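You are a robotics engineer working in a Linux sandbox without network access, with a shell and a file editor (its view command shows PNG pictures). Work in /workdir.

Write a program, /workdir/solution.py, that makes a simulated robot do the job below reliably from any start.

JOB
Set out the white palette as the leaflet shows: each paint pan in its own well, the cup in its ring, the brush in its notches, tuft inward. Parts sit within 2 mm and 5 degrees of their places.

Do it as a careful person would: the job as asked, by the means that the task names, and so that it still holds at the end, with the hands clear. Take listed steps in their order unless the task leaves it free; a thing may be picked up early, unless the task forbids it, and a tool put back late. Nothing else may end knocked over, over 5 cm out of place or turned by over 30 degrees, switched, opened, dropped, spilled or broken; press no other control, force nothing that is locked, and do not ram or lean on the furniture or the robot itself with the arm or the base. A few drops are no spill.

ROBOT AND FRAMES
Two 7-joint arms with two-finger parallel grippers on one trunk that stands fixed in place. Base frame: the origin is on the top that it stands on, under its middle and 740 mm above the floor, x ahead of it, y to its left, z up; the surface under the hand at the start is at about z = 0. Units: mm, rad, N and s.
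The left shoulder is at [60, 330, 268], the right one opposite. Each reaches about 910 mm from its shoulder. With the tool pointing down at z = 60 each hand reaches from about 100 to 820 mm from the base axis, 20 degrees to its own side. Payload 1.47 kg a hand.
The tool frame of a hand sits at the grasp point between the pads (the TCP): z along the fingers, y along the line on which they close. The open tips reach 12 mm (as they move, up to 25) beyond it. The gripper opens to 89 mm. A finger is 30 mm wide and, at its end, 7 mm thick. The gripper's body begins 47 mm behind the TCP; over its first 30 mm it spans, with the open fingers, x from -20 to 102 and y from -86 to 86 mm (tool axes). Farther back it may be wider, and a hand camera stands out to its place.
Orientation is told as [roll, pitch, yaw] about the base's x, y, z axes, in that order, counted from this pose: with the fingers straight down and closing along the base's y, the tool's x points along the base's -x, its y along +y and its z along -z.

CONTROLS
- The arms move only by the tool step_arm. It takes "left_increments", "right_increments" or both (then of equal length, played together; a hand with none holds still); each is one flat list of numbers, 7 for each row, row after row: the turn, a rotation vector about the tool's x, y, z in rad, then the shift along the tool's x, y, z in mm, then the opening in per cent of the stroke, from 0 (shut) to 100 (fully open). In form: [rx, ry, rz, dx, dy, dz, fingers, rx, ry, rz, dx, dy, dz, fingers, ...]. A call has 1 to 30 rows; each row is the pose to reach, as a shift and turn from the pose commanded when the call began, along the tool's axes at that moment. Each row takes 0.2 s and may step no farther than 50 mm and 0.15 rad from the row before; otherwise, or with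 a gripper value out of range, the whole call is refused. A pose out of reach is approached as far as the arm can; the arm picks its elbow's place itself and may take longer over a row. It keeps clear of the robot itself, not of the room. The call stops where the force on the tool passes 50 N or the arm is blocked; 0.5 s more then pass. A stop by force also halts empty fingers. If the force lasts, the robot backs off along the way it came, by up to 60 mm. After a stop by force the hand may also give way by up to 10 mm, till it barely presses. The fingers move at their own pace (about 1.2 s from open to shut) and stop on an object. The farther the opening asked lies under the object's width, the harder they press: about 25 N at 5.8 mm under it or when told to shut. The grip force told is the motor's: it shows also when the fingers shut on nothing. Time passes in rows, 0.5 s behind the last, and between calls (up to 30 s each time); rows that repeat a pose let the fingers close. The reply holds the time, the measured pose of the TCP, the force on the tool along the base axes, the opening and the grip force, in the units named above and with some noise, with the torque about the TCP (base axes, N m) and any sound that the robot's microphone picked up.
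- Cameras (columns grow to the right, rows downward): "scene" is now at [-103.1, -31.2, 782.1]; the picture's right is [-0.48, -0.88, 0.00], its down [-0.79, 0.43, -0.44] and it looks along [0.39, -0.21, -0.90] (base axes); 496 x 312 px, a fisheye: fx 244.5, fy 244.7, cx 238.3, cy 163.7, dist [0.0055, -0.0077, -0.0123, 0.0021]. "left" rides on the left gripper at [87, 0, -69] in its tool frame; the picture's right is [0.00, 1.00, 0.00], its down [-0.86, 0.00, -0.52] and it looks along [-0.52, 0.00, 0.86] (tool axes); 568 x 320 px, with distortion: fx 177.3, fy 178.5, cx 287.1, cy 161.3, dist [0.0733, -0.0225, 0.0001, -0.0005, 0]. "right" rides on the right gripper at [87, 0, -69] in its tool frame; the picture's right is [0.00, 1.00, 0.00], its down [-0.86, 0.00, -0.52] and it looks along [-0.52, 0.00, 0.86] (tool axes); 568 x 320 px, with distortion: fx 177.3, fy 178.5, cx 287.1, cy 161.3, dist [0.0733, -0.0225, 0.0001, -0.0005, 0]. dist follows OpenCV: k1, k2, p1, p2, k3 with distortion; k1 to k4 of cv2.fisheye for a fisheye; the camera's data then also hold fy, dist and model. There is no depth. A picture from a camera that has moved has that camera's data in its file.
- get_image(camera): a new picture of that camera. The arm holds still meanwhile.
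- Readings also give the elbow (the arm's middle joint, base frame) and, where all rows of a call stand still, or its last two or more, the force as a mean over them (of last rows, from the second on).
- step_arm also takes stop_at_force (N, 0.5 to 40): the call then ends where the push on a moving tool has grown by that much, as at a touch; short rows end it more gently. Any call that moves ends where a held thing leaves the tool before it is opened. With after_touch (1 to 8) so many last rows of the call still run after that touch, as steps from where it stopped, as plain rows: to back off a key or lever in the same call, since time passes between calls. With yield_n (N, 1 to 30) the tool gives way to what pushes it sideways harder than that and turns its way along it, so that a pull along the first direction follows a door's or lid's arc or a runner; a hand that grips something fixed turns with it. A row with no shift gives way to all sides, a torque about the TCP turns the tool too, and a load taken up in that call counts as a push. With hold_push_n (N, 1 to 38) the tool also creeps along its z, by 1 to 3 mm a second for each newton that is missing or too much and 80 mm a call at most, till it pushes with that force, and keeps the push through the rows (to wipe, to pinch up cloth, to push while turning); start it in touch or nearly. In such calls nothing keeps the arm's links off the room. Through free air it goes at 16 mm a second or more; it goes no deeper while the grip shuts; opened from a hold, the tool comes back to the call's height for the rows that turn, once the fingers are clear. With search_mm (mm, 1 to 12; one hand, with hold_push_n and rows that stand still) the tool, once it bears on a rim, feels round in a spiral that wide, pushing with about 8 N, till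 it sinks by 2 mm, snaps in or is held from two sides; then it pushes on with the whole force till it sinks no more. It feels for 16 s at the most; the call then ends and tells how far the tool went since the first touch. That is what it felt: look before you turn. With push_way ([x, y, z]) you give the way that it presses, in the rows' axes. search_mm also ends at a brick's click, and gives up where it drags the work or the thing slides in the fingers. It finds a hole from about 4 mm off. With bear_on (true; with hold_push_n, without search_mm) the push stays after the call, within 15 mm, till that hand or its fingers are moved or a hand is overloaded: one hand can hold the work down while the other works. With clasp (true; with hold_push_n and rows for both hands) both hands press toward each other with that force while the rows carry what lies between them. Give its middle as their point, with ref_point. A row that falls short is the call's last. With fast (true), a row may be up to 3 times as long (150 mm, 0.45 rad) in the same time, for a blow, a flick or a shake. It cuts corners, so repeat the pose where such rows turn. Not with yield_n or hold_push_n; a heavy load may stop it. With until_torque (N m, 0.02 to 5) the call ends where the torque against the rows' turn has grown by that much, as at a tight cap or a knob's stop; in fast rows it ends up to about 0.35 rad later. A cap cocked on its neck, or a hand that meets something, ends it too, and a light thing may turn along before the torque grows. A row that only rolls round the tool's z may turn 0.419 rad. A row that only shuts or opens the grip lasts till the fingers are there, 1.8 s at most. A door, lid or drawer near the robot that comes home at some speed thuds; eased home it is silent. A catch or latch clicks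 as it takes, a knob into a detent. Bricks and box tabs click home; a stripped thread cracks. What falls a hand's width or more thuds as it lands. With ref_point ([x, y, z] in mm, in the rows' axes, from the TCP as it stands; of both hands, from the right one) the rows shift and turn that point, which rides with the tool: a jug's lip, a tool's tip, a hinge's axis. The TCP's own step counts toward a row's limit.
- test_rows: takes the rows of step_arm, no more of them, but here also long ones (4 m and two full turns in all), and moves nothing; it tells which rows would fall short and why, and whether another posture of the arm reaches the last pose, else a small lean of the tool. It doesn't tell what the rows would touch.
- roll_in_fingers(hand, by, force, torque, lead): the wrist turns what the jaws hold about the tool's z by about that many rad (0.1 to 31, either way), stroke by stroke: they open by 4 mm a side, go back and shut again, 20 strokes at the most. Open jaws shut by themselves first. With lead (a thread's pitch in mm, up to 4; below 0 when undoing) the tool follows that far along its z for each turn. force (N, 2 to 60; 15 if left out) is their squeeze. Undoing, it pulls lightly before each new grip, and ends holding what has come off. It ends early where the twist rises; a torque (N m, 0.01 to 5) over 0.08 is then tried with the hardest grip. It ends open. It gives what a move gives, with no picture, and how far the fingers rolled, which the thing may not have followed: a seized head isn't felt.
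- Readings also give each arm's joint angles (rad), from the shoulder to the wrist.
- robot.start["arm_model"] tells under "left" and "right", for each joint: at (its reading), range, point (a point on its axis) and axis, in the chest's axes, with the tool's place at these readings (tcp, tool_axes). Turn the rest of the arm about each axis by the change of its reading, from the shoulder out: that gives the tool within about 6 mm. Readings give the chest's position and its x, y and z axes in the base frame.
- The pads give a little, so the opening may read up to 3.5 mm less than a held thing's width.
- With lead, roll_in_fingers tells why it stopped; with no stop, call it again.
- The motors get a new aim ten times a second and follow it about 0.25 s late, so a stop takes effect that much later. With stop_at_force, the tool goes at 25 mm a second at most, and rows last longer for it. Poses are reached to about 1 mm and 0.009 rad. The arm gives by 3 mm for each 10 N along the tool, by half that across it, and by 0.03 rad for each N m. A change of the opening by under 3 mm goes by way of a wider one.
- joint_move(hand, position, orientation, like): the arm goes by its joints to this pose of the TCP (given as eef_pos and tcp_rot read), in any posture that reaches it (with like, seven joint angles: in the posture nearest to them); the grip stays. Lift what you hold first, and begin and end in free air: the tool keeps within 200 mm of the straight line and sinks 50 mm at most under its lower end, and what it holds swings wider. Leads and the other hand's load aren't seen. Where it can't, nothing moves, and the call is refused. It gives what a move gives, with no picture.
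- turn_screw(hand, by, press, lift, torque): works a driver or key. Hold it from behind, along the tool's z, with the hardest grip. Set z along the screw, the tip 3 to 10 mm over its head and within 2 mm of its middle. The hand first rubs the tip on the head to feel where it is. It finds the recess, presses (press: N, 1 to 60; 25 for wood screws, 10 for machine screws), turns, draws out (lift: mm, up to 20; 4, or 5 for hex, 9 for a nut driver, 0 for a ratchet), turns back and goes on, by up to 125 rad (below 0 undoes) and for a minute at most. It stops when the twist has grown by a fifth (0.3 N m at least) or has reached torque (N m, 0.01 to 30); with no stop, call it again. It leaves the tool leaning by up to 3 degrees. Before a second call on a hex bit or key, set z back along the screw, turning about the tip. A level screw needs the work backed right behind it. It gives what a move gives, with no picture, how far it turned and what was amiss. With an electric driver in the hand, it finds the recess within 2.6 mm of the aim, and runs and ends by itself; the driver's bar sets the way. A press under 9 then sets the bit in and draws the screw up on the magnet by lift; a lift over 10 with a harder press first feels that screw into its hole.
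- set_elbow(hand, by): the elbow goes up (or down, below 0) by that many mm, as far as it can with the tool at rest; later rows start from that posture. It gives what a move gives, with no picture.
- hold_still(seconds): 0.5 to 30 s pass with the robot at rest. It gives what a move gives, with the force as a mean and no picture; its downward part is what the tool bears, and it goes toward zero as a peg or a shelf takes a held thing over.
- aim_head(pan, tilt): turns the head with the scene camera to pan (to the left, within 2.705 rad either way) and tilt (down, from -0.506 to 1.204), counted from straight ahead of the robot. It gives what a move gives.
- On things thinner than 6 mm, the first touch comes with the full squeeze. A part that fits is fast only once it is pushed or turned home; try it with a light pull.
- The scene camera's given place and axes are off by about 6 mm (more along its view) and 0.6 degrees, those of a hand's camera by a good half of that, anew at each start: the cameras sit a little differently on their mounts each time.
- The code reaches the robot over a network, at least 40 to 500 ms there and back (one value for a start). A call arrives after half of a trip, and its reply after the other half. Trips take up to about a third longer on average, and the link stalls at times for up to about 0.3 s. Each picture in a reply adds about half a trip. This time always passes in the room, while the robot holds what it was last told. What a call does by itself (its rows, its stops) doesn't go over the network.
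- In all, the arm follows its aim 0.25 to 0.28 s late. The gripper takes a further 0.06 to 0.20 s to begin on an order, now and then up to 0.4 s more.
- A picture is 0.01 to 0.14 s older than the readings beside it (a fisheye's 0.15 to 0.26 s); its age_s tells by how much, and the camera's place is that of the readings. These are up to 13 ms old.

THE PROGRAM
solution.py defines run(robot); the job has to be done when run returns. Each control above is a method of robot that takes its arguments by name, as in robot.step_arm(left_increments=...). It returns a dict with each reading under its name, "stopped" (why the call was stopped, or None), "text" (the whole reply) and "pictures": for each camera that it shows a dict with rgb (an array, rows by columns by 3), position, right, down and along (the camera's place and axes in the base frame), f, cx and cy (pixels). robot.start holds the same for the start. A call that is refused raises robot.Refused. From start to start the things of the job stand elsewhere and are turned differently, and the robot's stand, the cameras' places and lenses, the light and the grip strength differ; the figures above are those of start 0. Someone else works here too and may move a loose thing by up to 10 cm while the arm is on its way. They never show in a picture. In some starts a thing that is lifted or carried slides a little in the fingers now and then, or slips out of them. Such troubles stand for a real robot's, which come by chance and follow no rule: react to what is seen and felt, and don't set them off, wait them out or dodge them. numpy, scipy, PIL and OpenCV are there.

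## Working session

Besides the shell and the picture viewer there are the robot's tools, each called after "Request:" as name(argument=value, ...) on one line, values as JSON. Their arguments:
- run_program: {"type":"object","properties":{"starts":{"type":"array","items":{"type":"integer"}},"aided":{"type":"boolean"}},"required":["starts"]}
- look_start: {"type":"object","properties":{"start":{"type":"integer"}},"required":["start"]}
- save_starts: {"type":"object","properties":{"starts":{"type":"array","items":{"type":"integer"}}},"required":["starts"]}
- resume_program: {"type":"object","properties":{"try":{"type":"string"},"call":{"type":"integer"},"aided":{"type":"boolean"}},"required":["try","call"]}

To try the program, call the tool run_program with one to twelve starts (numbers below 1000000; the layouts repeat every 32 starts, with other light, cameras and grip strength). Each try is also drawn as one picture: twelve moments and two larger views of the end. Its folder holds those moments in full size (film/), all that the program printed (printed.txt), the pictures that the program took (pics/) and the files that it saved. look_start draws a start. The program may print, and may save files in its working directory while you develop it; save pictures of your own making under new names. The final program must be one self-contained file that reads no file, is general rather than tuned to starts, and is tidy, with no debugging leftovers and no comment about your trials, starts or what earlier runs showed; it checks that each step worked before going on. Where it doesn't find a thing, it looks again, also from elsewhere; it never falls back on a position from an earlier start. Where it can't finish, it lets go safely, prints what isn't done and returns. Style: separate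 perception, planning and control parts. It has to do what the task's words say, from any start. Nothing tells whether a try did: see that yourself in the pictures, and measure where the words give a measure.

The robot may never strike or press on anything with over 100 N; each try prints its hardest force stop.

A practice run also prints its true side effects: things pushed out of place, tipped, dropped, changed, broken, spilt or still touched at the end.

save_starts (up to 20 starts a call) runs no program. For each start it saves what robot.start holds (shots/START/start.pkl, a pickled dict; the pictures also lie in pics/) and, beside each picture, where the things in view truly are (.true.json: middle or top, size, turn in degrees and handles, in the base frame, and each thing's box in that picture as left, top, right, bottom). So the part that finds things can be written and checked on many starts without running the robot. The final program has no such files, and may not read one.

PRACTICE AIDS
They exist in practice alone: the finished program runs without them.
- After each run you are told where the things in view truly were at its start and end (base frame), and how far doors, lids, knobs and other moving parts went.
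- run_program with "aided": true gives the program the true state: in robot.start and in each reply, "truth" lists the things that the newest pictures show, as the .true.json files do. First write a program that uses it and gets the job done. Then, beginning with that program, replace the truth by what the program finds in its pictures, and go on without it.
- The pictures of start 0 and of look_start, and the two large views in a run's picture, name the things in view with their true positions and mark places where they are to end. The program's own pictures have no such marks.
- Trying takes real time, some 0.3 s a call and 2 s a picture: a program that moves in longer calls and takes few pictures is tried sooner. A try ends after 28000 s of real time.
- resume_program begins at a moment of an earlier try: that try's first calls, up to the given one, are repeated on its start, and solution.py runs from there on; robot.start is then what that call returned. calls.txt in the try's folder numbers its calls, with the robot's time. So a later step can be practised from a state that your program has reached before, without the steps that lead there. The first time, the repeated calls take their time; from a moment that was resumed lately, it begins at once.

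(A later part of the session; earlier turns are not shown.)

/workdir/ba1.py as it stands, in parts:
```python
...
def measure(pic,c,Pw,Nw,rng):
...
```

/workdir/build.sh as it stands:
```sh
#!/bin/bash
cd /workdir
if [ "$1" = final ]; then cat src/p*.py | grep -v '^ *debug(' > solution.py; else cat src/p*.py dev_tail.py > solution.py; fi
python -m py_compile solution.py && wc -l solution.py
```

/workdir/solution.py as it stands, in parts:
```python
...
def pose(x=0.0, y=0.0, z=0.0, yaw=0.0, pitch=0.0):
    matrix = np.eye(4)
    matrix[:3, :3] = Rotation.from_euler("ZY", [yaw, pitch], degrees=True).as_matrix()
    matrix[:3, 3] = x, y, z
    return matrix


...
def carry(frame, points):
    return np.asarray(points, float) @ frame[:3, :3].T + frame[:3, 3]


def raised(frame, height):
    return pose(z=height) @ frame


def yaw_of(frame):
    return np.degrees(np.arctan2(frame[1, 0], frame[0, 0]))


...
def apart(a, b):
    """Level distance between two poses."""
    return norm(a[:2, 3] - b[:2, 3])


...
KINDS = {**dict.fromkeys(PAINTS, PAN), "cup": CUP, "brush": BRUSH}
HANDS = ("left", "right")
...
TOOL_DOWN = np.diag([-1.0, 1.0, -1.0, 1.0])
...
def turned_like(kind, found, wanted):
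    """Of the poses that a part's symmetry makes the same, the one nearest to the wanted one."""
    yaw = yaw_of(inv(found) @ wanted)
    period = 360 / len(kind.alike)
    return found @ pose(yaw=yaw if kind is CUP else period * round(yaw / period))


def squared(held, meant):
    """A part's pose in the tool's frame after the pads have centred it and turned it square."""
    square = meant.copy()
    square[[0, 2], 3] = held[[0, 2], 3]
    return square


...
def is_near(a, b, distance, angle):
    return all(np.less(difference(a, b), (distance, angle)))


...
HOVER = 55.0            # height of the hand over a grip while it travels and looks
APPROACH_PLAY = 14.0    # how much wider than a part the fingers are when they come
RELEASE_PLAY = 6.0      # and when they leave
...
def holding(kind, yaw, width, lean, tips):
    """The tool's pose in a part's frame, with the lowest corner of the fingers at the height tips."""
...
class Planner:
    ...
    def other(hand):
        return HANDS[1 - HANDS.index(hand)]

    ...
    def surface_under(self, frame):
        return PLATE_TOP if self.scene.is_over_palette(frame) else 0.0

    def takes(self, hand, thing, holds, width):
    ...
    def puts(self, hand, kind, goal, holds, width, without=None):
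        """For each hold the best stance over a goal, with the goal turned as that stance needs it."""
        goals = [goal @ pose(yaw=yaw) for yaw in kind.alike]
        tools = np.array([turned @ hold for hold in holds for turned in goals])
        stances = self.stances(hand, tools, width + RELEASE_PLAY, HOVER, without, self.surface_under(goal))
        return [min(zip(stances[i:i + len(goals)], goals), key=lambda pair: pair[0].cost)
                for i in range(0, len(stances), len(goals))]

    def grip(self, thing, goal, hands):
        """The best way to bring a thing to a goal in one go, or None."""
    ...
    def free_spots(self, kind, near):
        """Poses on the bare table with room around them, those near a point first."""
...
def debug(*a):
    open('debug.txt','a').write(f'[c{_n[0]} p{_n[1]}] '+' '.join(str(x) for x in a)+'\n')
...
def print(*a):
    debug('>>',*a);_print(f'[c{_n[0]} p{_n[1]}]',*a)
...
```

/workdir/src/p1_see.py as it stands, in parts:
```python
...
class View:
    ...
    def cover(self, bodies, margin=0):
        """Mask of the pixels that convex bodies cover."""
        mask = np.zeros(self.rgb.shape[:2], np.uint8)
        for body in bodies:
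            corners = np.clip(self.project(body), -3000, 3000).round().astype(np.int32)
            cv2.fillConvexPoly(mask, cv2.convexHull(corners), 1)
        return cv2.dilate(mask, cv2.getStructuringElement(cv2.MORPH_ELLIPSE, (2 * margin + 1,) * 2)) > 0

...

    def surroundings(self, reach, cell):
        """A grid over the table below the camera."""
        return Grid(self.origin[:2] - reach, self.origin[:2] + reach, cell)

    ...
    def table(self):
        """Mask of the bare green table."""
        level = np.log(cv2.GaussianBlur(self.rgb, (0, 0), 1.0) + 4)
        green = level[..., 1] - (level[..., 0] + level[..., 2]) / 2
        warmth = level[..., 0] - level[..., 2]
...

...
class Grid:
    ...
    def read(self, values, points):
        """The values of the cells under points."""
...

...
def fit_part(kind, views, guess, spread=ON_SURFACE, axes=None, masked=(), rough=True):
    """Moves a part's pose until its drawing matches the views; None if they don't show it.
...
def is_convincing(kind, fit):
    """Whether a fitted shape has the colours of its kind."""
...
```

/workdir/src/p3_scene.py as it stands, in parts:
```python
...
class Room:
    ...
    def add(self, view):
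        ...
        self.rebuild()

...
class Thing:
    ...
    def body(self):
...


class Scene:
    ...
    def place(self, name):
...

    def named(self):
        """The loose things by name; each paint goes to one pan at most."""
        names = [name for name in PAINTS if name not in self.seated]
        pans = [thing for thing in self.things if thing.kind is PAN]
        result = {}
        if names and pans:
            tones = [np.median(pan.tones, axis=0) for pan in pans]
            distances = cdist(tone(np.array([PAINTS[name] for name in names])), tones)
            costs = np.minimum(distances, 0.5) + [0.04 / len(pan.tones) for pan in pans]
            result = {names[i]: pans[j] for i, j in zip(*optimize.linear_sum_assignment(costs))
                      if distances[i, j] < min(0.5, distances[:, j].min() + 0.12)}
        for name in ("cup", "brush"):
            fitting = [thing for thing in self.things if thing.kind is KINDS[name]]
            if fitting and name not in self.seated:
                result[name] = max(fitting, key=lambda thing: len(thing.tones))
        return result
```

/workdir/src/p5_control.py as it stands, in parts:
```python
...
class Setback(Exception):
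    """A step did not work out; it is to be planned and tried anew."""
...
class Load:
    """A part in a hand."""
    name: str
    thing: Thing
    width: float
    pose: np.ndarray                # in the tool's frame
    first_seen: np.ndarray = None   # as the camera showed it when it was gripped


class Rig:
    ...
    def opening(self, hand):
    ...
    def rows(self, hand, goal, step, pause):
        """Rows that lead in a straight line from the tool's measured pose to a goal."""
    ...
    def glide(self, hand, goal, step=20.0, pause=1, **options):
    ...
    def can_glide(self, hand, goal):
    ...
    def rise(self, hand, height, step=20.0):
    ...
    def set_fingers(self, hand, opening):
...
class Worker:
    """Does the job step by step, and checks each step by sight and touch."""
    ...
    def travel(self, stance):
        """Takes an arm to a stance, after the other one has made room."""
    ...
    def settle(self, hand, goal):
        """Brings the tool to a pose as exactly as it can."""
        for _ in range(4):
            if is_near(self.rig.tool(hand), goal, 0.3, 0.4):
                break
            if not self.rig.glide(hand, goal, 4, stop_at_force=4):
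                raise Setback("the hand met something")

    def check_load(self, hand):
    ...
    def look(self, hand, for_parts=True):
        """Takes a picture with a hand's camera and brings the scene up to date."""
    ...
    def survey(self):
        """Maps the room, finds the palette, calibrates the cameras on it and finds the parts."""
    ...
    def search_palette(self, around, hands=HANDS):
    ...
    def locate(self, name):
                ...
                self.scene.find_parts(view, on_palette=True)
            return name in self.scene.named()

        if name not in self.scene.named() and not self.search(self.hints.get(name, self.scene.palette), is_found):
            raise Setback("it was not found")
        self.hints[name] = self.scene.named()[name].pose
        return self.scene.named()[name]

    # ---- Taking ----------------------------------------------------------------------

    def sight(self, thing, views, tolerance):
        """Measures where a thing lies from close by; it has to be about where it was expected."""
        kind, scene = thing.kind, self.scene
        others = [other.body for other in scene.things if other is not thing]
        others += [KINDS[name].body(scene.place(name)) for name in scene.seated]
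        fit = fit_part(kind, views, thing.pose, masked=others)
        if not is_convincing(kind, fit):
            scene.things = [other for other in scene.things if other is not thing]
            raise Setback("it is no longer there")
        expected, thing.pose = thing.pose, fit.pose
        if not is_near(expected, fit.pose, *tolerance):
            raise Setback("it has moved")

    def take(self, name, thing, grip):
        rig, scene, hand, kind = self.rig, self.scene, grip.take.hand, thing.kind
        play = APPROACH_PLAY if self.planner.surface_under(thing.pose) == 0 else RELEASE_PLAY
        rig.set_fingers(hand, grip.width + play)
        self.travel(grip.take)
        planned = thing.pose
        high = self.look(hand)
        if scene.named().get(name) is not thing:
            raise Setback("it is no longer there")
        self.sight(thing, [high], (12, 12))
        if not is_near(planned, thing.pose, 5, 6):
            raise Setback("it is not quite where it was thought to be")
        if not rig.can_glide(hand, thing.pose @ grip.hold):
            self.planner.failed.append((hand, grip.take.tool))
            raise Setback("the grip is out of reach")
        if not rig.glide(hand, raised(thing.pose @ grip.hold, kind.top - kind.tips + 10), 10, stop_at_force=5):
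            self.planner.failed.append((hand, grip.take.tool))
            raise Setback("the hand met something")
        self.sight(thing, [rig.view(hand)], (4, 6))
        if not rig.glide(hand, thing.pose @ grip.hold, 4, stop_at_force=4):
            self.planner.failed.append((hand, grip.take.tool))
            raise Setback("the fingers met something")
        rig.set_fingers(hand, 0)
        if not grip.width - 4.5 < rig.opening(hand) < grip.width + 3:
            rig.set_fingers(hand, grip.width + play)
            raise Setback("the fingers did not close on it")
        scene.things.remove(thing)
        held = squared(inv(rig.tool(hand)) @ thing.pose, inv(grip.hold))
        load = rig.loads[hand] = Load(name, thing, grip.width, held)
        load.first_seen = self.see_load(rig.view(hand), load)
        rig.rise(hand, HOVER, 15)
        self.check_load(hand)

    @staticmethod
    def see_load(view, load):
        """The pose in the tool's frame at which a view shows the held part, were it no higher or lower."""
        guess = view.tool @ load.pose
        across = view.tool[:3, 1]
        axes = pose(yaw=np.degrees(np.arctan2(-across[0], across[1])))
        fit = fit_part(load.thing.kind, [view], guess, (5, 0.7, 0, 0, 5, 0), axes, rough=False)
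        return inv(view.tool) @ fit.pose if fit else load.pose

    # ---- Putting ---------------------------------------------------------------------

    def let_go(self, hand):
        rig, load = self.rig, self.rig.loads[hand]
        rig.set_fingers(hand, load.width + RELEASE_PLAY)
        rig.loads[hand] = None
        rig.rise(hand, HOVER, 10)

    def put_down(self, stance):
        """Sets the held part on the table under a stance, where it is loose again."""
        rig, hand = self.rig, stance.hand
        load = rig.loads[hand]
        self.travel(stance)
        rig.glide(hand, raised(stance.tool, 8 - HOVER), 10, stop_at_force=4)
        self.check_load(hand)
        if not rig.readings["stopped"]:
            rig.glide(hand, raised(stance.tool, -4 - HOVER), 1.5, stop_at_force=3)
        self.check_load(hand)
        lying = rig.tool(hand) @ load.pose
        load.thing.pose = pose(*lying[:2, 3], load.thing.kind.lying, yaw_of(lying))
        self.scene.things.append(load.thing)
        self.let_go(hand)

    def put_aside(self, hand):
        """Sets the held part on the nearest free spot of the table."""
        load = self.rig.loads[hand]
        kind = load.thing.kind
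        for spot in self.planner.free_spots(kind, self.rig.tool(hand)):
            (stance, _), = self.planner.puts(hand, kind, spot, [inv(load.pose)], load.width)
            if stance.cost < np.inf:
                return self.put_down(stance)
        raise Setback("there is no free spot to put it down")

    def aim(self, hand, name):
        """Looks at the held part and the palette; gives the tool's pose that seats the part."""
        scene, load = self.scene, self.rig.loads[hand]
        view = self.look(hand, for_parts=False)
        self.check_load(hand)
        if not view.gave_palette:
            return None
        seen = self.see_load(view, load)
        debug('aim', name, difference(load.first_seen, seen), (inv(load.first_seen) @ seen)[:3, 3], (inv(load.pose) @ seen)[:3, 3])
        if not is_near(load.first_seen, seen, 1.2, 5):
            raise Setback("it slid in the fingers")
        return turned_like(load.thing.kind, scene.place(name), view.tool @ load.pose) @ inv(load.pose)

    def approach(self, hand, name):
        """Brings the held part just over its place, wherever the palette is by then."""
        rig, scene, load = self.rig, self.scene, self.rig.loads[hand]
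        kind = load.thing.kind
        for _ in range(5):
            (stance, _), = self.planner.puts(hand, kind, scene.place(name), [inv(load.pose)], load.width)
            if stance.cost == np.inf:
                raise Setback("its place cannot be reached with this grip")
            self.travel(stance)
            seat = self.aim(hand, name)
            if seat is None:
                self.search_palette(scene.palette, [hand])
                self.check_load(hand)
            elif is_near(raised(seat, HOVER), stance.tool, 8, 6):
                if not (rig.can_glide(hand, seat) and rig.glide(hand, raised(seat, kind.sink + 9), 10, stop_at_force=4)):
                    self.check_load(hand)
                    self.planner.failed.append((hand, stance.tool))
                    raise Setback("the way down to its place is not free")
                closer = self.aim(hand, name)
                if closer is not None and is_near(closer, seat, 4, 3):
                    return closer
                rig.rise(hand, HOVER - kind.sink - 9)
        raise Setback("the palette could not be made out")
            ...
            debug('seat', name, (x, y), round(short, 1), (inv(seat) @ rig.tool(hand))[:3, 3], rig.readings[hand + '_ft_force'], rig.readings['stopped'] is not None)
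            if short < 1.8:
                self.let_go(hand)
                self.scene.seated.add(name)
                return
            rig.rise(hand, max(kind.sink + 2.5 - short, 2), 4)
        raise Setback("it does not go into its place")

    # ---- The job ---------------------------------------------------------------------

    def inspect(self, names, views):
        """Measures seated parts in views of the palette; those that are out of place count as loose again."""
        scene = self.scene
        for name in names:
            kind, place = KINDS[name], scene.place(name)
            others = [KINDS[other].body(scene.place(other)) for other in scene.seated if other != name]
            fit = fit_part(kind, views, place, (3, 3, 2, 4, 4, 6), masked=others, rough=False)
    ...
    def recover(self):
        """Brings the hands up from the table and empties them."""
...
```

View /workdir/v/a.png

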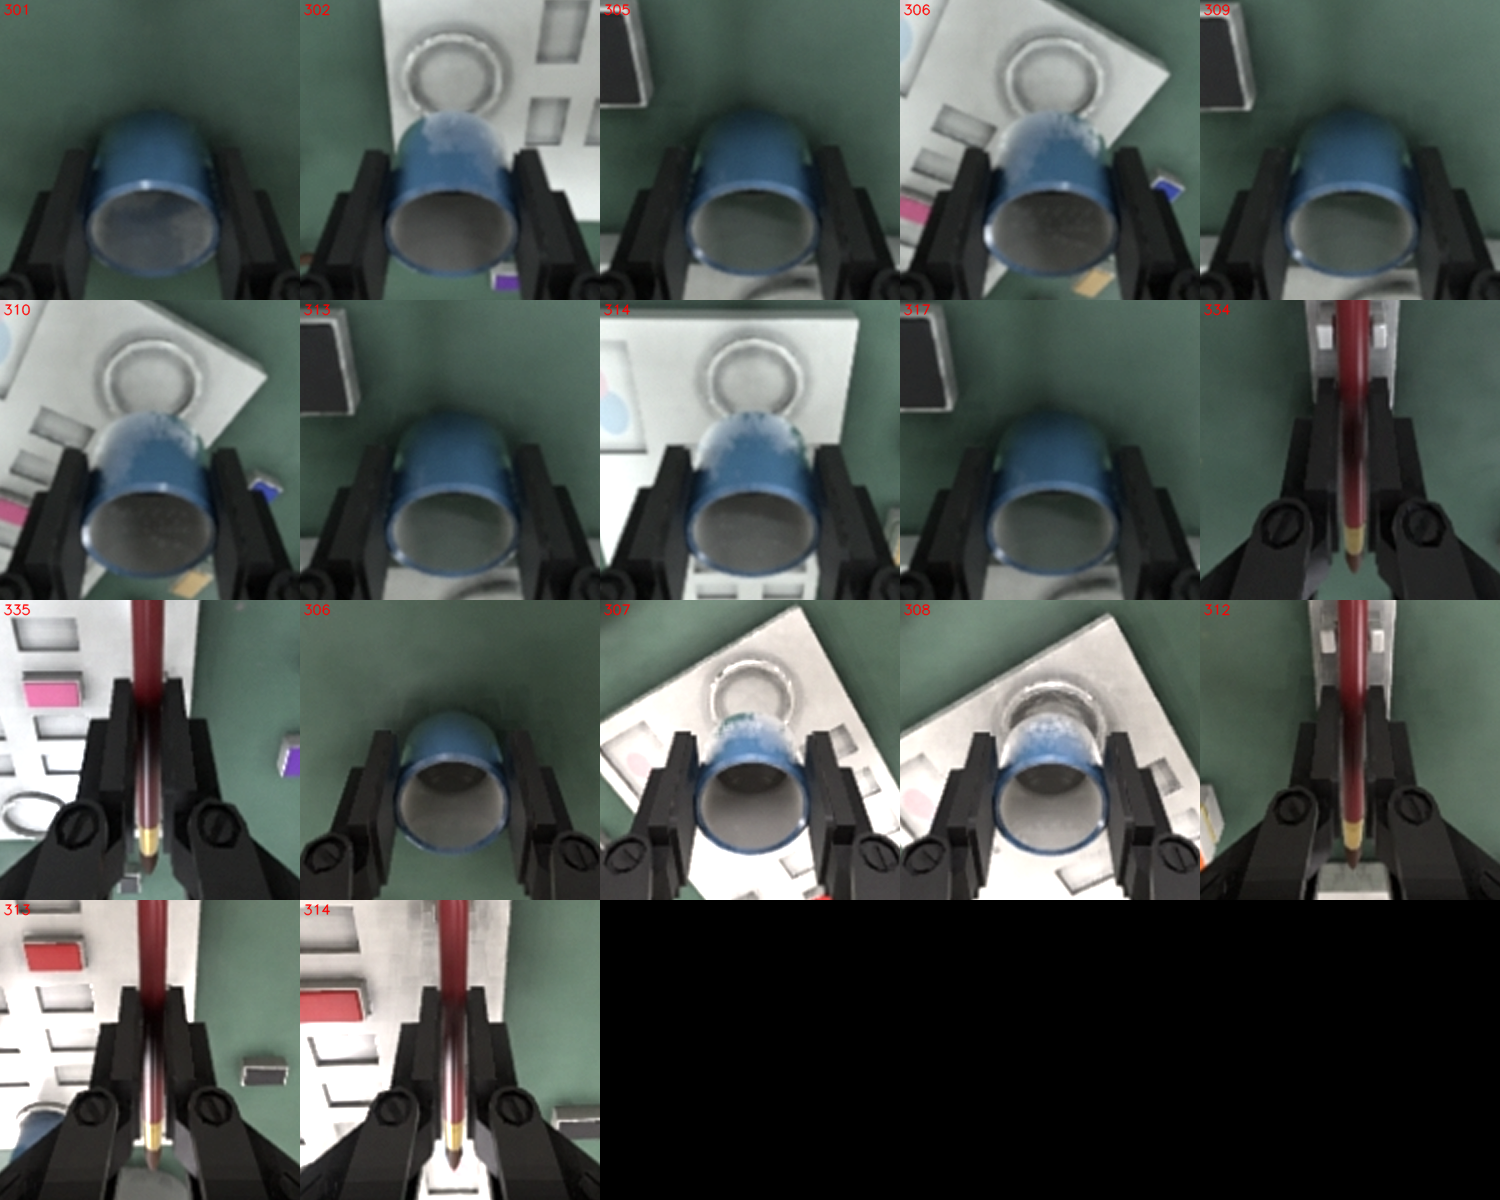

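```bash
cd /workdir; python - <<'EOF'
p='/workdir/src/p5_control.py';s=open(p).read()
a=s.index("    # ---- Taking ---");b=s.index("    # ---- The job ---")
s=s[:a]+'''    # ---- Taking ----------------------------------------------------------------------

    def refuse(self, stance, why):
        self.planner.failed.append((stance.hand, stance.tool))
        raise Setback(why)

    def take(self, name, thing, grip):
        rig, scene, hand = self.rig, self.scene, grip.take.hand
        play = APPROACH_PLAY if self.planner.surface_under(thing.pose) == 0 else RELEASE_PLAY
        rig.set_fingers(hand, grip.width + play)
        self.travel(grip.take)
        planned = thing.pose
        view = self.look(hand)
        if scene.named().get(name) is not thing or not scene.measure(thing, view):
            raise Setback("it is no longer there")
        if not is_near(planned, thing.pose, 6, 8):
            raise Setback("it is not where it was")
        goal = thing.pose @ grip.hold
        if not rig.can_glide(hand, goal):
            self.refuse(grip.take, "the grip is out of reach")
        if not (rig.glide(hand, raised(goal, 12), 10, 0, stop_at_force=4) and rig.glide(hand, goal, 4, stop_at_force=4)):
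            self.refuse(grip.take, "the fingers met something")
        rig.set_fingers(hand, 0)
        if not grip.width - 4.5 < rig.opening(hand) < grip.width + 3:
            rig.set_fingers(hand, grip.width + play)
            raise Setback("the fingers did not close on it")
        scene.things.remove(thing)
        rig.loads[hand] = Load(name, thing, grip.width, squared(inv(rig.tool(hand)) @ thing.pose, inv(grip.hold)))
        rig.rise(hand, HOVER, 15)
        self.check_load(hand)

    # ---- Putting ---------------------------------------------------------------------

    def let_go(self, hand):
        rig, load = self.rig, self.rig.loads[hand]
        rig.set_fingers(hand, load.width + RELEASE_PLAY)
        rig.loads[hand] = None
        rig.rise(hand, HOVER, 10)

    def put_down(self, stance):
        """Sets the held part on the table under a stance, where it is loose again."""
        rig, hand = self.rig, stance.hand
        load = rig.loads[hand]
        self.travel(stance)
        view = self.look(hand)
        spot = raised(stance.tool, -HOVER) @ load.pose
        if not view.shows_bare(carry(spot, load.thing.kind.outline * [1, 1, 0]) * [1, 1, 0]):
            self.refuse(stance, "the spot for it is taken")
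        if rig.glide(hand, raised(stance.tool, 8 - HOVER), 10, 0, stop_at_force=4):
            rig.glide(hand, raised(stance.tool, -4 - HOVER), 1.5, 0, stop_at_force=3)
        self.check_load(hand)
        lying = rig.tool(hand) @ load.pose
        load.thing.pose = pose(*lying[:2, 3], load.thing.kind.lying, yaw_of(lying))
        self.scene.things.append(load.thing)
        self.let_go(hand)

    def put_aside(self, hand):
        """Sets the held part on the nearest free spot of the table."""
        load = self.rig.loads[hand]
        kind = load.thing.kind
        for spot in self.planner.free_spots(kind, self.rig.tool(hand)):
            (stance, _), = self.planner.puts(hand, kind, spot, [inv(load.pose)], load.width)
            if stance.cost < np.inf:
                return self.put_down(stance)
        raise Setback("there is no free spot to put it down")

    def aim(self, hand, name):
        """Looks at the palette; gives the tool's pose that seats the held part, or None."""
        load = self.rig.loads[hand]
        view = self.look(hand, for_parts=False)
        if view.gave_palette:
            return turned_like(load.thing.kind, self.scene.place(name), view.tool @ load.pose) @ inv(load.pose)
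        return None

    def approach(self, hand, name):
        """Brings the held part just over its place, wherever the palette is by then; gives the pose that seats it."""
        rig, scene, load = self.rig, self.scene, self.rig.loads[hand]
        kind = load.thing.kind
        for _ in range(5):
            (stance, _), = self.planner.puts(hand, kind, scene.place(name), [inv(load.pose)], load.width)
            if stance.cost == np.inf:
                raise Setback("its place cannot be reached with this grip")
            self.travel(stance)
            seat = self.aim(hand, name)
            if seat is None:
                self.search_palette(scene.palette, [hand])
            elif is_near(raised(seat, HOVER), stance.tool, 8, 6):
                if not rig.can_glide(hand, seat):
                    self.refuse(stance, "its place is out of reach")
                if not rig.glide(hand, raised(seat, kind.sink + 5), 10, stop_at_force=4):
                    raise Setback("the way down to its place is not free")
                return seat
        raise Setback("the palette could not be made out")

    def lower(self, hand, seat, sink):
        """Lowers the held part gently from just over a seat; tells how far short of it the part stops."""
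        rig = self.rig
        self.settle(hand, raised(seat, sink + 2))
        rig.glide(hand, raised(seat, -3), 1, 0, stop_at_force=3)
        self.check_load(hand)
        return rig.tool(hand)[2, 3] - seat[2, 3]

    def seat(self, hand, name):
        """Lowers the held part into its place, and lets go if it has gone all the way in."""
        rig, kind = self.rig, KINDS[name]
        seat = self.approach(hand, name)
        sideways = [(0, 0), (0.9, 0), (-0.9, 0), (0, 0.9), (0, -0.9), (1.8, 0), (-1.8, 0)]
        for x, y in sideways:
            short = self.lower(hand, pose(*(pose(yaw=yaw_of(seat @ TOOL_DOWN))[:2, :2] @ (x, y))) @ seat, kind.sink)
            debug('seat', name, (x, y), round(short, 1), (inv(seat) @ rig.tool(hand))[:3, 3], rig.readings[hand + '_ft_force'], rig.readings['stopped'] is not None)
            if short < 1.8:
                self.let_go(hand)
                self.scene.seated.add(name)
                return
            rig.rise(hand, max(kind.sink + 2.5 - short, 2), 4)
        raise Setback("it does not go into its place")

'''+s[b:]
s=s.replace('''        for _ in range(4):
            if is_near(self.rig.tool(hand), goal, 0.3, 0.4):
                break
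''','''        for _ in range(2):
            tool = self.rig.tool(hand)
            if apart(tool, goal) < 0.3 and is_near(tool, goal, 1.5, 0.7):
                break
''')
s=s.replace("    first_seen: np.ndarray = None   # as the camera showed it when it was gripped\n","").replace("    pose: np.ndarray                # in","    pose: np.ndarray    # in")
open(p,'w').write(s)
p='/workdir/src/p3_scene.py';s=open(p).read()
s=s.replace('''    def named(self):''','''    def measure(self, thing, view):
        """Takes a thing's pose from a close view; if the view doesn't show it, the thing is forgotten."""
        others = [other.body for other in self.things if other is not thing]
        others += [KINDS[name].body(self.place(name)) for name in self.seated]
        fit = fit_part(thing.kind, [view], thing.pose, masked=others)
        if not is_convincing(thing.kind, fit):
            self.things.remove(thing)
            return False
        thing.pose = fit.pose
        return True

    def named(self):''')
open(p,'w').write(s)
p='/workdir/src/p1_see.py';s=open(p).read()
s=s.replace('''    def surroundings(''','''    def shows_bare(self, corners):
        """Whether an area of the table is bare, as far as the fingers and their load leave it in sight."""
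        area = self.cover([corners], 2) & ~self.hidden & ~self.cover(self.load, 4)
        return self.table[area].sum() >= 0.8 * area.sum()

    def surroundings(''')
open(p,'w').write(s)
EOF
cat > exp1.py <<'EOF'

def work(self):
    self.survey();sc,rig,P=self.scene,self.rig,self.planner
    for name in('yellow','grey','blue','cup'):
        for rep in range(2):
            th=self.locate(name);k=th.kind;rows=[]
            h=min(HANDS,key=lambda h:abs(norm(P.arms[h].base-th.pose[:3,3])-430))
            rig.set_fingers(h,40)
            try:
              for yaw in(0,90,180,270):
                st=P.takes(h,th,np.array([holding(k,yaw,19,0,k.tips)]),19)[0]
                if st.cost==np.inf: continue
                self.travel(st);v=self.look(h)
                if th not in sc.things or not sc.measure(th,v): raise Setback('moved')
                rows.append((yaw_of(v.tool@TOOL_DOWN),*th.pose[:2,3]))
            except Setback: continue
            r=np.array(rows)
            if len(r)>1:
                A=np.vstack([np.hstack([np.eye(2),pose(yaw=y)[:2,:2]]) for y in r[:,0]]);x=np.linalg.lstsq(A,r[:,1:].ravel(),rcond=None)[0]
                print(name,h,len(r),'pos',x[:2],'bias %.2f %.2f'%tuple(x[2:]),'rms %.2f'%(A@x-r[:,1:].ravel()).std())
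            break
    for name in('yellow','cup'):
        for rep in range(4):
            try:
                self.recover();th=self.locate(name);g=P.grip(th,sc.place(name),self.calibrated);self.take(name,th,g);h=g.take.hand
                seat=self.approach(h,name);break
            except Setback as e: print(e)
        k=th.kind;Y=pose(yaw=yaw_of(seat@TOOL_DOWN))[:2,:2]
        def rep(t): print(name,t,((rig.tool(h)-seat)[:2,3]@Y),'z %.1f'%(rig.tool(h)-seat)[2,3],rig.readings[h+'_ft_force'],rig.readings[h+'_moment'])
        def up(): rig.glide(h,raised(rig.tool(h),k.sink+3-(rig.tool(h)-seat)[2,3]),4)
        for xy in[(x,0) for x in(-3,-2,-1.3,-.6,0,.6,1.3,2,3)]+[(0,y) for y in(-2,-1,1,2)]:
            self.lower(h,pose(*(Y@xy))@seat,k.sink);rep(xy);up()
        for xy in[(-1.3,0),(2,0),(0,1.5)]:
            self.lower(h,pose(*(Y@xy))@seat,k.sink);rep(xy)
            rig.glide(h,rig.tool(h),pause=9,hold_push_n=10,yield_n=1);rep('push10 yield');up()
        for xy in[(-2.5,0),(2.5,1)]:
            self.lower(h,pose(*(Y@xy))@seat,k.sink);rep(xy)
            rig.glide(h,rig.tool(h),pause=2,hold_push_n=8,search_mm=4);rep('search');debug(rig.readings['text'][:400],rig.readings['stopped']);up()
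        v=self.look(h,False);print('palette',sc.palette[:2,3],yaw_of(sc.palette))
        self.seat(h,name)
Worker.work=work
EOF
./build.sh; cat exp1.py >> solution.py
```

```text
1690 solution.py
```

Request:
run_program(starts=[3,6], aided=true)

```text
start 3: the program ran to its end; ended at 682 s after 331 calls; force stops 0; side effects: none; picture: runs/009_start3/film.png
truly, at the start (base frame, mm): watercolour palette middle [333.0, -8.0, 15.0], turned -89.0 degrees; yellow paint pan middle [526.0, 236.0, 6.0], turned -89.0 degrees; orange paint pan middle [318.0, 325.0, 6.0], turned 42.0 degrees; red paint pan middle [168.0, -2.0, 6.0], turned 14.0 degrees; pink paint pan middle [425.0, 227.0, 6.0], turned 85.0 degrees; purple paint pan middle [298.0, -200.0, 6.0], turned -129.0 degrees; teal paint pan middle [233.0, -397.0, 6.0], turned 31.0 degrees; green paint pan middle [173.0, -97.0, 6.0], turned -121.0 degrees; beige paint pan middle [314.0, 260.0, 6.0], turned -152.0 degrees; brown paint pan middle [248.0, 186.0, 6.0], turned -16.0 degrees; grey paint pan middle [309.0, 188.0, 6.0], turned 60.0 degrees; black paint pan middle [334.0, -289.0, 6.0], turned -81.0 degrees; small water cup middle [190.0, 230.0, 17.0], turned -19.0 degrees; watercolour brush middle [406.0, -254.0, 15.0], turned 12.0 degrees; brush rest middle [408.0, -268.0, 9.0], turned -78.0 degrees; palette leaflet middle [570.0, -88.0, 133.0], turned -85.0 degrees
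truly, at the end (base frame, mm): watercolour palette middle [327.0, -10.0, 15.0], turned -91.0 degrees; yellow paint pan middle [329.0, 102.0, 18.0], turned 89.0 degrees; orange paint pan middle [318.0, 325.0, 6.0], turned 42.0 degrees; red paint pan middle [168.0, -2.0, 6.0], turned 14.0 degrees; pink paint pan middle [425.0, 227.0, 6.0], turned 85.0 degrees; purple paint pan middle [298.0, -200.0, 6.0], turned -129.0 degrees; blue paint pan middle [192.0, -271.0, 6.0], turned 0.0 degrees; teal paint pan middle [233.0, -397.0, 6.0], turned 31.0 degrees; green paint pan middle [173.0, -97.0, 6.0], turned -121.0 degrees; beige paint pan middle [314.0, 260.0, 6.0], turned -152.0 degrees; brown paint pan middle [248.0, 186.0, 6.0], turned -16.0 degrees; grey paint pan middle [309.0, 188.0, 6.0], turned 60.0 degrees; small water cup middle [299.0, -113.0, 33.0], turned -80.0 degrees; watercolour brush middle [406.0, -254.0, 15.0], turned 12.0 degrees; brush rest middle [408.0, -268.0, 9.0], turned -78.0 degrees; palette leaflet middle [570.0, -88.0, 133.0], turned -85.0 degrees
-0.1 [-0.3, 0.9, 11.1] [0.04, 0.08, -0.03]
[c200 p40] yellow (0, 1.5) [0.3 0.4] z 0.2 [0.2, -0.2, 0.6] [-0.04, 0.0, -0.02]
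[c201 p40] yellow push10 yield [0.8 0. ] z -0.2 [-0.8, -0.5, 10.4] [0.0, -0.02, -0.01]
[c205 p40] yellow (-2.5, 0) [-2.  -0.1] z 4.0 [0.3, -0.6, 0.9] [0.02, 0.04, -0.01]
[c206 p40] yellow search [-1.2  1. ] z -0.1 [0.2, 0.5, 1.6] [0.03, 0.0, 0.0]
[c210 p40] yellow (2.5, 1) [2.4 0.8] z 3.8 [-0.1, -1.0, -0.2] [0.0, 0.0, 0.02]
[c211 p40] yellow search [-1.5  0.2] z 0.0 [0.5, 1.2, 0.3] [0.05, -0.03, -0.02]
[c213 p41] palette [331.6  -7. ] -88.67891387108395
[c240 p44] cup (-3, 0) [-4.   0.4] z 5.0 [1.0, 0.9, 0.2] [-0.01, 0.02, -0.01]
[c243 p44] cup (-2, 0) [-2.2 -0.4] z 5.1 [-0.4, 0.3, 0.1] [-0.01, -0.02, 0.03]
[c247 p44] cup (-1.3, 0) [-2.5  0.3] z 5.1 [-0.2, -0.3, -0.5] [-0.01, -0.02, -0.02]
[c251 p44] cup (-0.6, 0) [-0.5  0.4] z 3.2 [-1.2, 2.5, 0.2] [0.03, 0.02, 0.03]
[c255 p44] cup (0, 0) [0.1 0.5] z 1.5 [0.0, 0.3, 0.2] [0.0, -0.02, -0.01]
[c259 p44] cup (0.6, 0) [0.5 0.7] z 2.3 [0.4, 0.2, 0.6] [0.0, -0.03, 0.01]
[c262 p44] cup (1.3, 0) [1.6 0.8] z 0.8 [-0.4, -0.5, -0.2] [0.0, 0.04, 0.01]
[c266 p44] cup (2, 0) [ 2.1 -0.7] z 4.9 [-0.7, -0.2, 0.2] [0.0, -0.03, 0.02]
[c270 p44] cup (3, 0) [3.6 0. ] z 4.9 [-0.4, -0.8, 0.3] [-0.01, -0.03, 0.0]
[c274 p44] cup (0, -2) [-1.  -2.2] z 4.8 [-0.5, 0.7, -0.3] [0.02, -0.02, -0.03]
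[c277 p44] cup (0, -1) [ 0.6 -0.9] z 4.9 [-0.2, 1.0, -0.9] [-0.01, -0.03, -0.01]
[c281 p44] cup (0, 1) [0.3 1.1] z 1.3 [0.1, 0.2, -0.3] [0.02, -0.01, -0.01]
[c284 p44] cup (0, 2) [0.3 1.8] z 0.7 [0.0, 0.2, 0.2] [0.05, 0.06, -0.01]
[c288 p44] cup (-1.3, 0) [-1.2 -1. ] z 4.7 [0.1, 0.4, 0.3] [0.0, -0.02, 0.02]
[c289 p44] cup push10 yield [-0.3 -1.7] z 4.5 [-1.5, -0.6, 10.5] [-0.05, -0.13, -0.01]
[c292 p44] cup (2, 0) [ 3.  -0.5] z 4.6 [0.4, 1.2, -0.1] [0.01, 0.01, 0.01]
[c293 p44] cup push10 yield [ 2.7 -0.6] z 4.2 [-1.5, -0.5, 9.9] [0.02, -0.12, -0.01]
[c297 p44] cup (0, 1.5) [0.6 1.6] z 0.2 [0.3, -0.1, -0.3] [0.02, -0.01, 0.02]
[c298 p44] cup push10 yield [1.2 0.8] z -0.4 [-0.2, 0.6, 6.6] [0.08, -0.05, -0.01]
[c302 p44] cup (-2.5, 0) [-2.3  0.2] z 4.6 [0.3, -0.1, -0.5] [-0.01, -0.01, 0.02]
[c303 p44] cup search [1.1 4.4] z -0.3 [-0.3, -1.1, 0.2] [0.0, 0.0, 0.02]
[c307 p44] cup (2.5, 1) [2.3 1.9] z 2.0 [0.1, -0.7, -0.8] [0.0, 0.01, 0.01]
[c308 p44] cup search [-0.9  8.2] z -1.2 [7.8, -6.0, 8.8] [-0.03, -0.19, -0.02]
[c310 p45] palette [327.5 -12.3] -90.90992666446876
[c331 p46] palette [327.6 -12.7] -90.9 cpu 81 clock 682.0

start 6: the program ran to its end; ended at 321 s after 167 calls; force stops 0; side effects: wp yellow is still touched; picture: runs/009_start6/film.png
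truly, at the start (base frame, mm): watercolour palette middle [276.0, 105.0, 15.0], turned 91.0 degrees; yellow paint pan middle [333.0, 485.0, 6.0], turned 57.0 degrees; orange paint pan middle [304.0, -76.0, 6.0], turned 116.0 degrees; red paint pan middle [263.0, -162.0, 6.0], turned 84.0 degrees; pink paint pan middle [153.0, 21.0, 6.0], turned 139.0 degrees; purple paint pan middle [433.0, -274.0, 6.0], turned -177.0 degrees; blue paint pan middle [357.0, -335.0, 6.0], turned -31.0 degrees; teal paint pan middle [213.0, -325.0, 6.0], turned -40.0 degrees; green paint pan middle [245.0, -85.0, 6.0], turned -77.0 degrees; beige paint pan middle [288.0, 396.0, 6.0], turned -3.0 degrees; brown paint pan middle [467.0, 369.0, 6.0], turned 95.0 degrees; grey paint pan middle [264.0, 339.0, 6.0], turned -118.0 degrees; black paint pan middle [188.0, -214.0, 6.0], turned -110.0 degrees; small water cup middle [222.0, 453.0, 17.0], turned 99.0 degrees; watercolour brush middle [366.0, -175.0, 15.0], turned 14.0 degrees; palette leaflet middle [546.0, 71.0, 133.0], turned -95.0 degrees
truly, at the end (base frame, mm): watercolour palette middle [276.0, 105.0, 15.0], turned 91.0 degrees; yellow paint pan middle [281.0, -7.0, 22.0], turned -90.0 degrees; orange paint pan middle [304.0, -76.0, 6.0], turned 116.0 degrees; red paint pan middle [263.0, -162.0, 6.0], turned 84.0 degrees; pink paint pan middle [153.0, 21.0, 6.0], turned 139.0 degrees; purple paint pan middle [433.0, -274.0, 6.0], turned -177.0 degrees; blue paint pan middle [357.0, -335.0, 6.0], turned -31.0 degrees; teal paint pan middle [213.0, -325.0, 6.0], turned -40.0 degrees; green paint pan middle [245.0, -85.0, 6.0], turned -77.0 degrees; beige paint pan middle [288.0, 396.0, 6.0], turned -3.0 degrees;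 brown paint pan middle [467.0, 369.0, 6.0], turned 95.0 degrees; grey paint pan middle [264.0, 339.0, 6.0], turned -118.0 degrees; black paint pan middle [188.0, -214.0, 6.0], turned -110.0 degrees; small water cup middle [222.0, 453.0, 17.0], turned 99.0 degrees; watercolour brush middle [366.0, -175.0, 15.0], turned 14.0 degrees; brush rest middle [369.0, -189.0, 9.0], turned -76.0 degrees
[c63 p27] yellow left 4 pos [333.1 484.9] bias -0.93 0.44 rms 0.13
[c75 p31] blue right 4 pos [ 356.3 -334. ] bias 0.11 0.08 rms 0.17
[c86 p32] the arm was stopped: stopped (left hand): the held thing left the tool; the commanded pose is now the measured one
[c105 p35] yellow (-3, 0) [-2.9  0.2] z 4.0 [0.4, 0.0, 0.2] [0.03, -0.01, -0.03]
[c109 p35] yellow (-2, 0) [-2.6  0.2] z 3.8 [-0.2, 0.3, 0.3] [0.01, 0.04, -0.03]
[c113 p35] yellow (-1.3, 0) [-1.   0.4] z 3.7 [-0.2, 0.3, 0.4] [-0.02, 0.02, 0.02]
[c117 p35] yellow (-0.6, 0) [-0.6 -0.4] z 2.9 [-0.2, 0.4, 1.0] [0.03, 0.0, 0.04]
[c121 p35] yellow (0, 0) [-0.3 -0.6] z 2.6 [-0.2, 0.1, -0.5] [0.0, 0.0, 0.02]
[c125 p35] yellow (0.6, 0) [ 0.8 -0.1] z 2.9 [-0.9, 0.6, -0.6] [-0.02, 0.0, 0.01]
[c129 p35] yellow (1.3, 0) [ 0.7 -0. ] z 2.3 [-0.2, 0.4, -0.8] [-0.01, -0.01, -0.02]
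[c132 p35] yellow (2, 0) [2.4 0.2] z 3.9 [0.0, 0.7, 0.0] [0.0, 0.02, 0.01]
[c136 p35] yellow (3, 0) [3.2 0.1] z 4.1 [-0.5, -0.5, 0.0] [0.0, 0.0, -0.02]
[c140 p35] yellow (0, -2) [-0.3 -0.8] z 2.7 [-0.7, -0.4, 0.5] [-0.01, -0.02, 0.05]
[c143 p35] yellow (0, -1) [-0.  -0.8] z 0.0 [-0.2, -0.5, -0.3] [0.01, 0.02, -0.03]
[c147 p35] yellow (0, 1) [-0.5  1.2] z 3.6 [-0.5, 0.8, 0.6] [0.0, -0.03, -0.01]
[c151 p35] yellow (0, 2) [-0.4  2.5] z 3.8 [-0.1, 0.3, -0.1] [0.0, -0.01, -0.01]
[c154 p35] yellow (-1.3, 0) [-0.8 -0. ] z 3.4 [-1.1, 0.9, 0.9] [-0.02, -0.02, -0.03]
[c155 p35] yellow push10 yield [ 0.2 -0.4] z -0.3 [-1.4, 0.3, 7.8] [0.03, 0.15, -0.01]
[c159 p35] yellow (2, 0) [2.2 0.5] z 3.8 [0.1, 0.5, 0.1] [0.01, -0.04, 0.02]
[c160 p35] yellow push10 yield [1.  1.3] z 3.2 [0.2, -1.4, 8.8] [-0.11, 0.02, -0.01]
[c164 p35] yellow (0, 1.5) [-0.2  1.5] z 3.4 [-0.5, 0.1, 0.4] [0.0, 0.0, -0.02]
[c165 p35] yellow push10 yield [-0.4  1.6] z 3.2 [0.6, 0.4, 10.1] [-0.05, 0.02, -0.02]
[c167 p35] Traceback (most recent call last):
  File "solution.py", line 1687, in run
    try: _W[0].work()
         ~~~~~~~~~~^^
  File "solution.py", line 1727, in work
    self.lower(h,pose(*(Y@xy))@seat,k.sink);rep(xy)
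    ~~~~~~~~~~^^^^^^^^^^^^^^^^^^^^^^^^^^^^^
  File "solution.py", line 1557, in lower
    self.settle(hand, raised(seat, sink + 2))
    ~~~~~~~~~~~^^^^^^^^^^^^^^^^^^^^^^^^^^^^^^
  File "solution.py", line 1328, in settle
    raise Setback("the hand met something")
<run_path>.Setback: the hand met something

[c167 p35] palette [279.1 104.8] 90.4 cpu 58 clock 320.7
```

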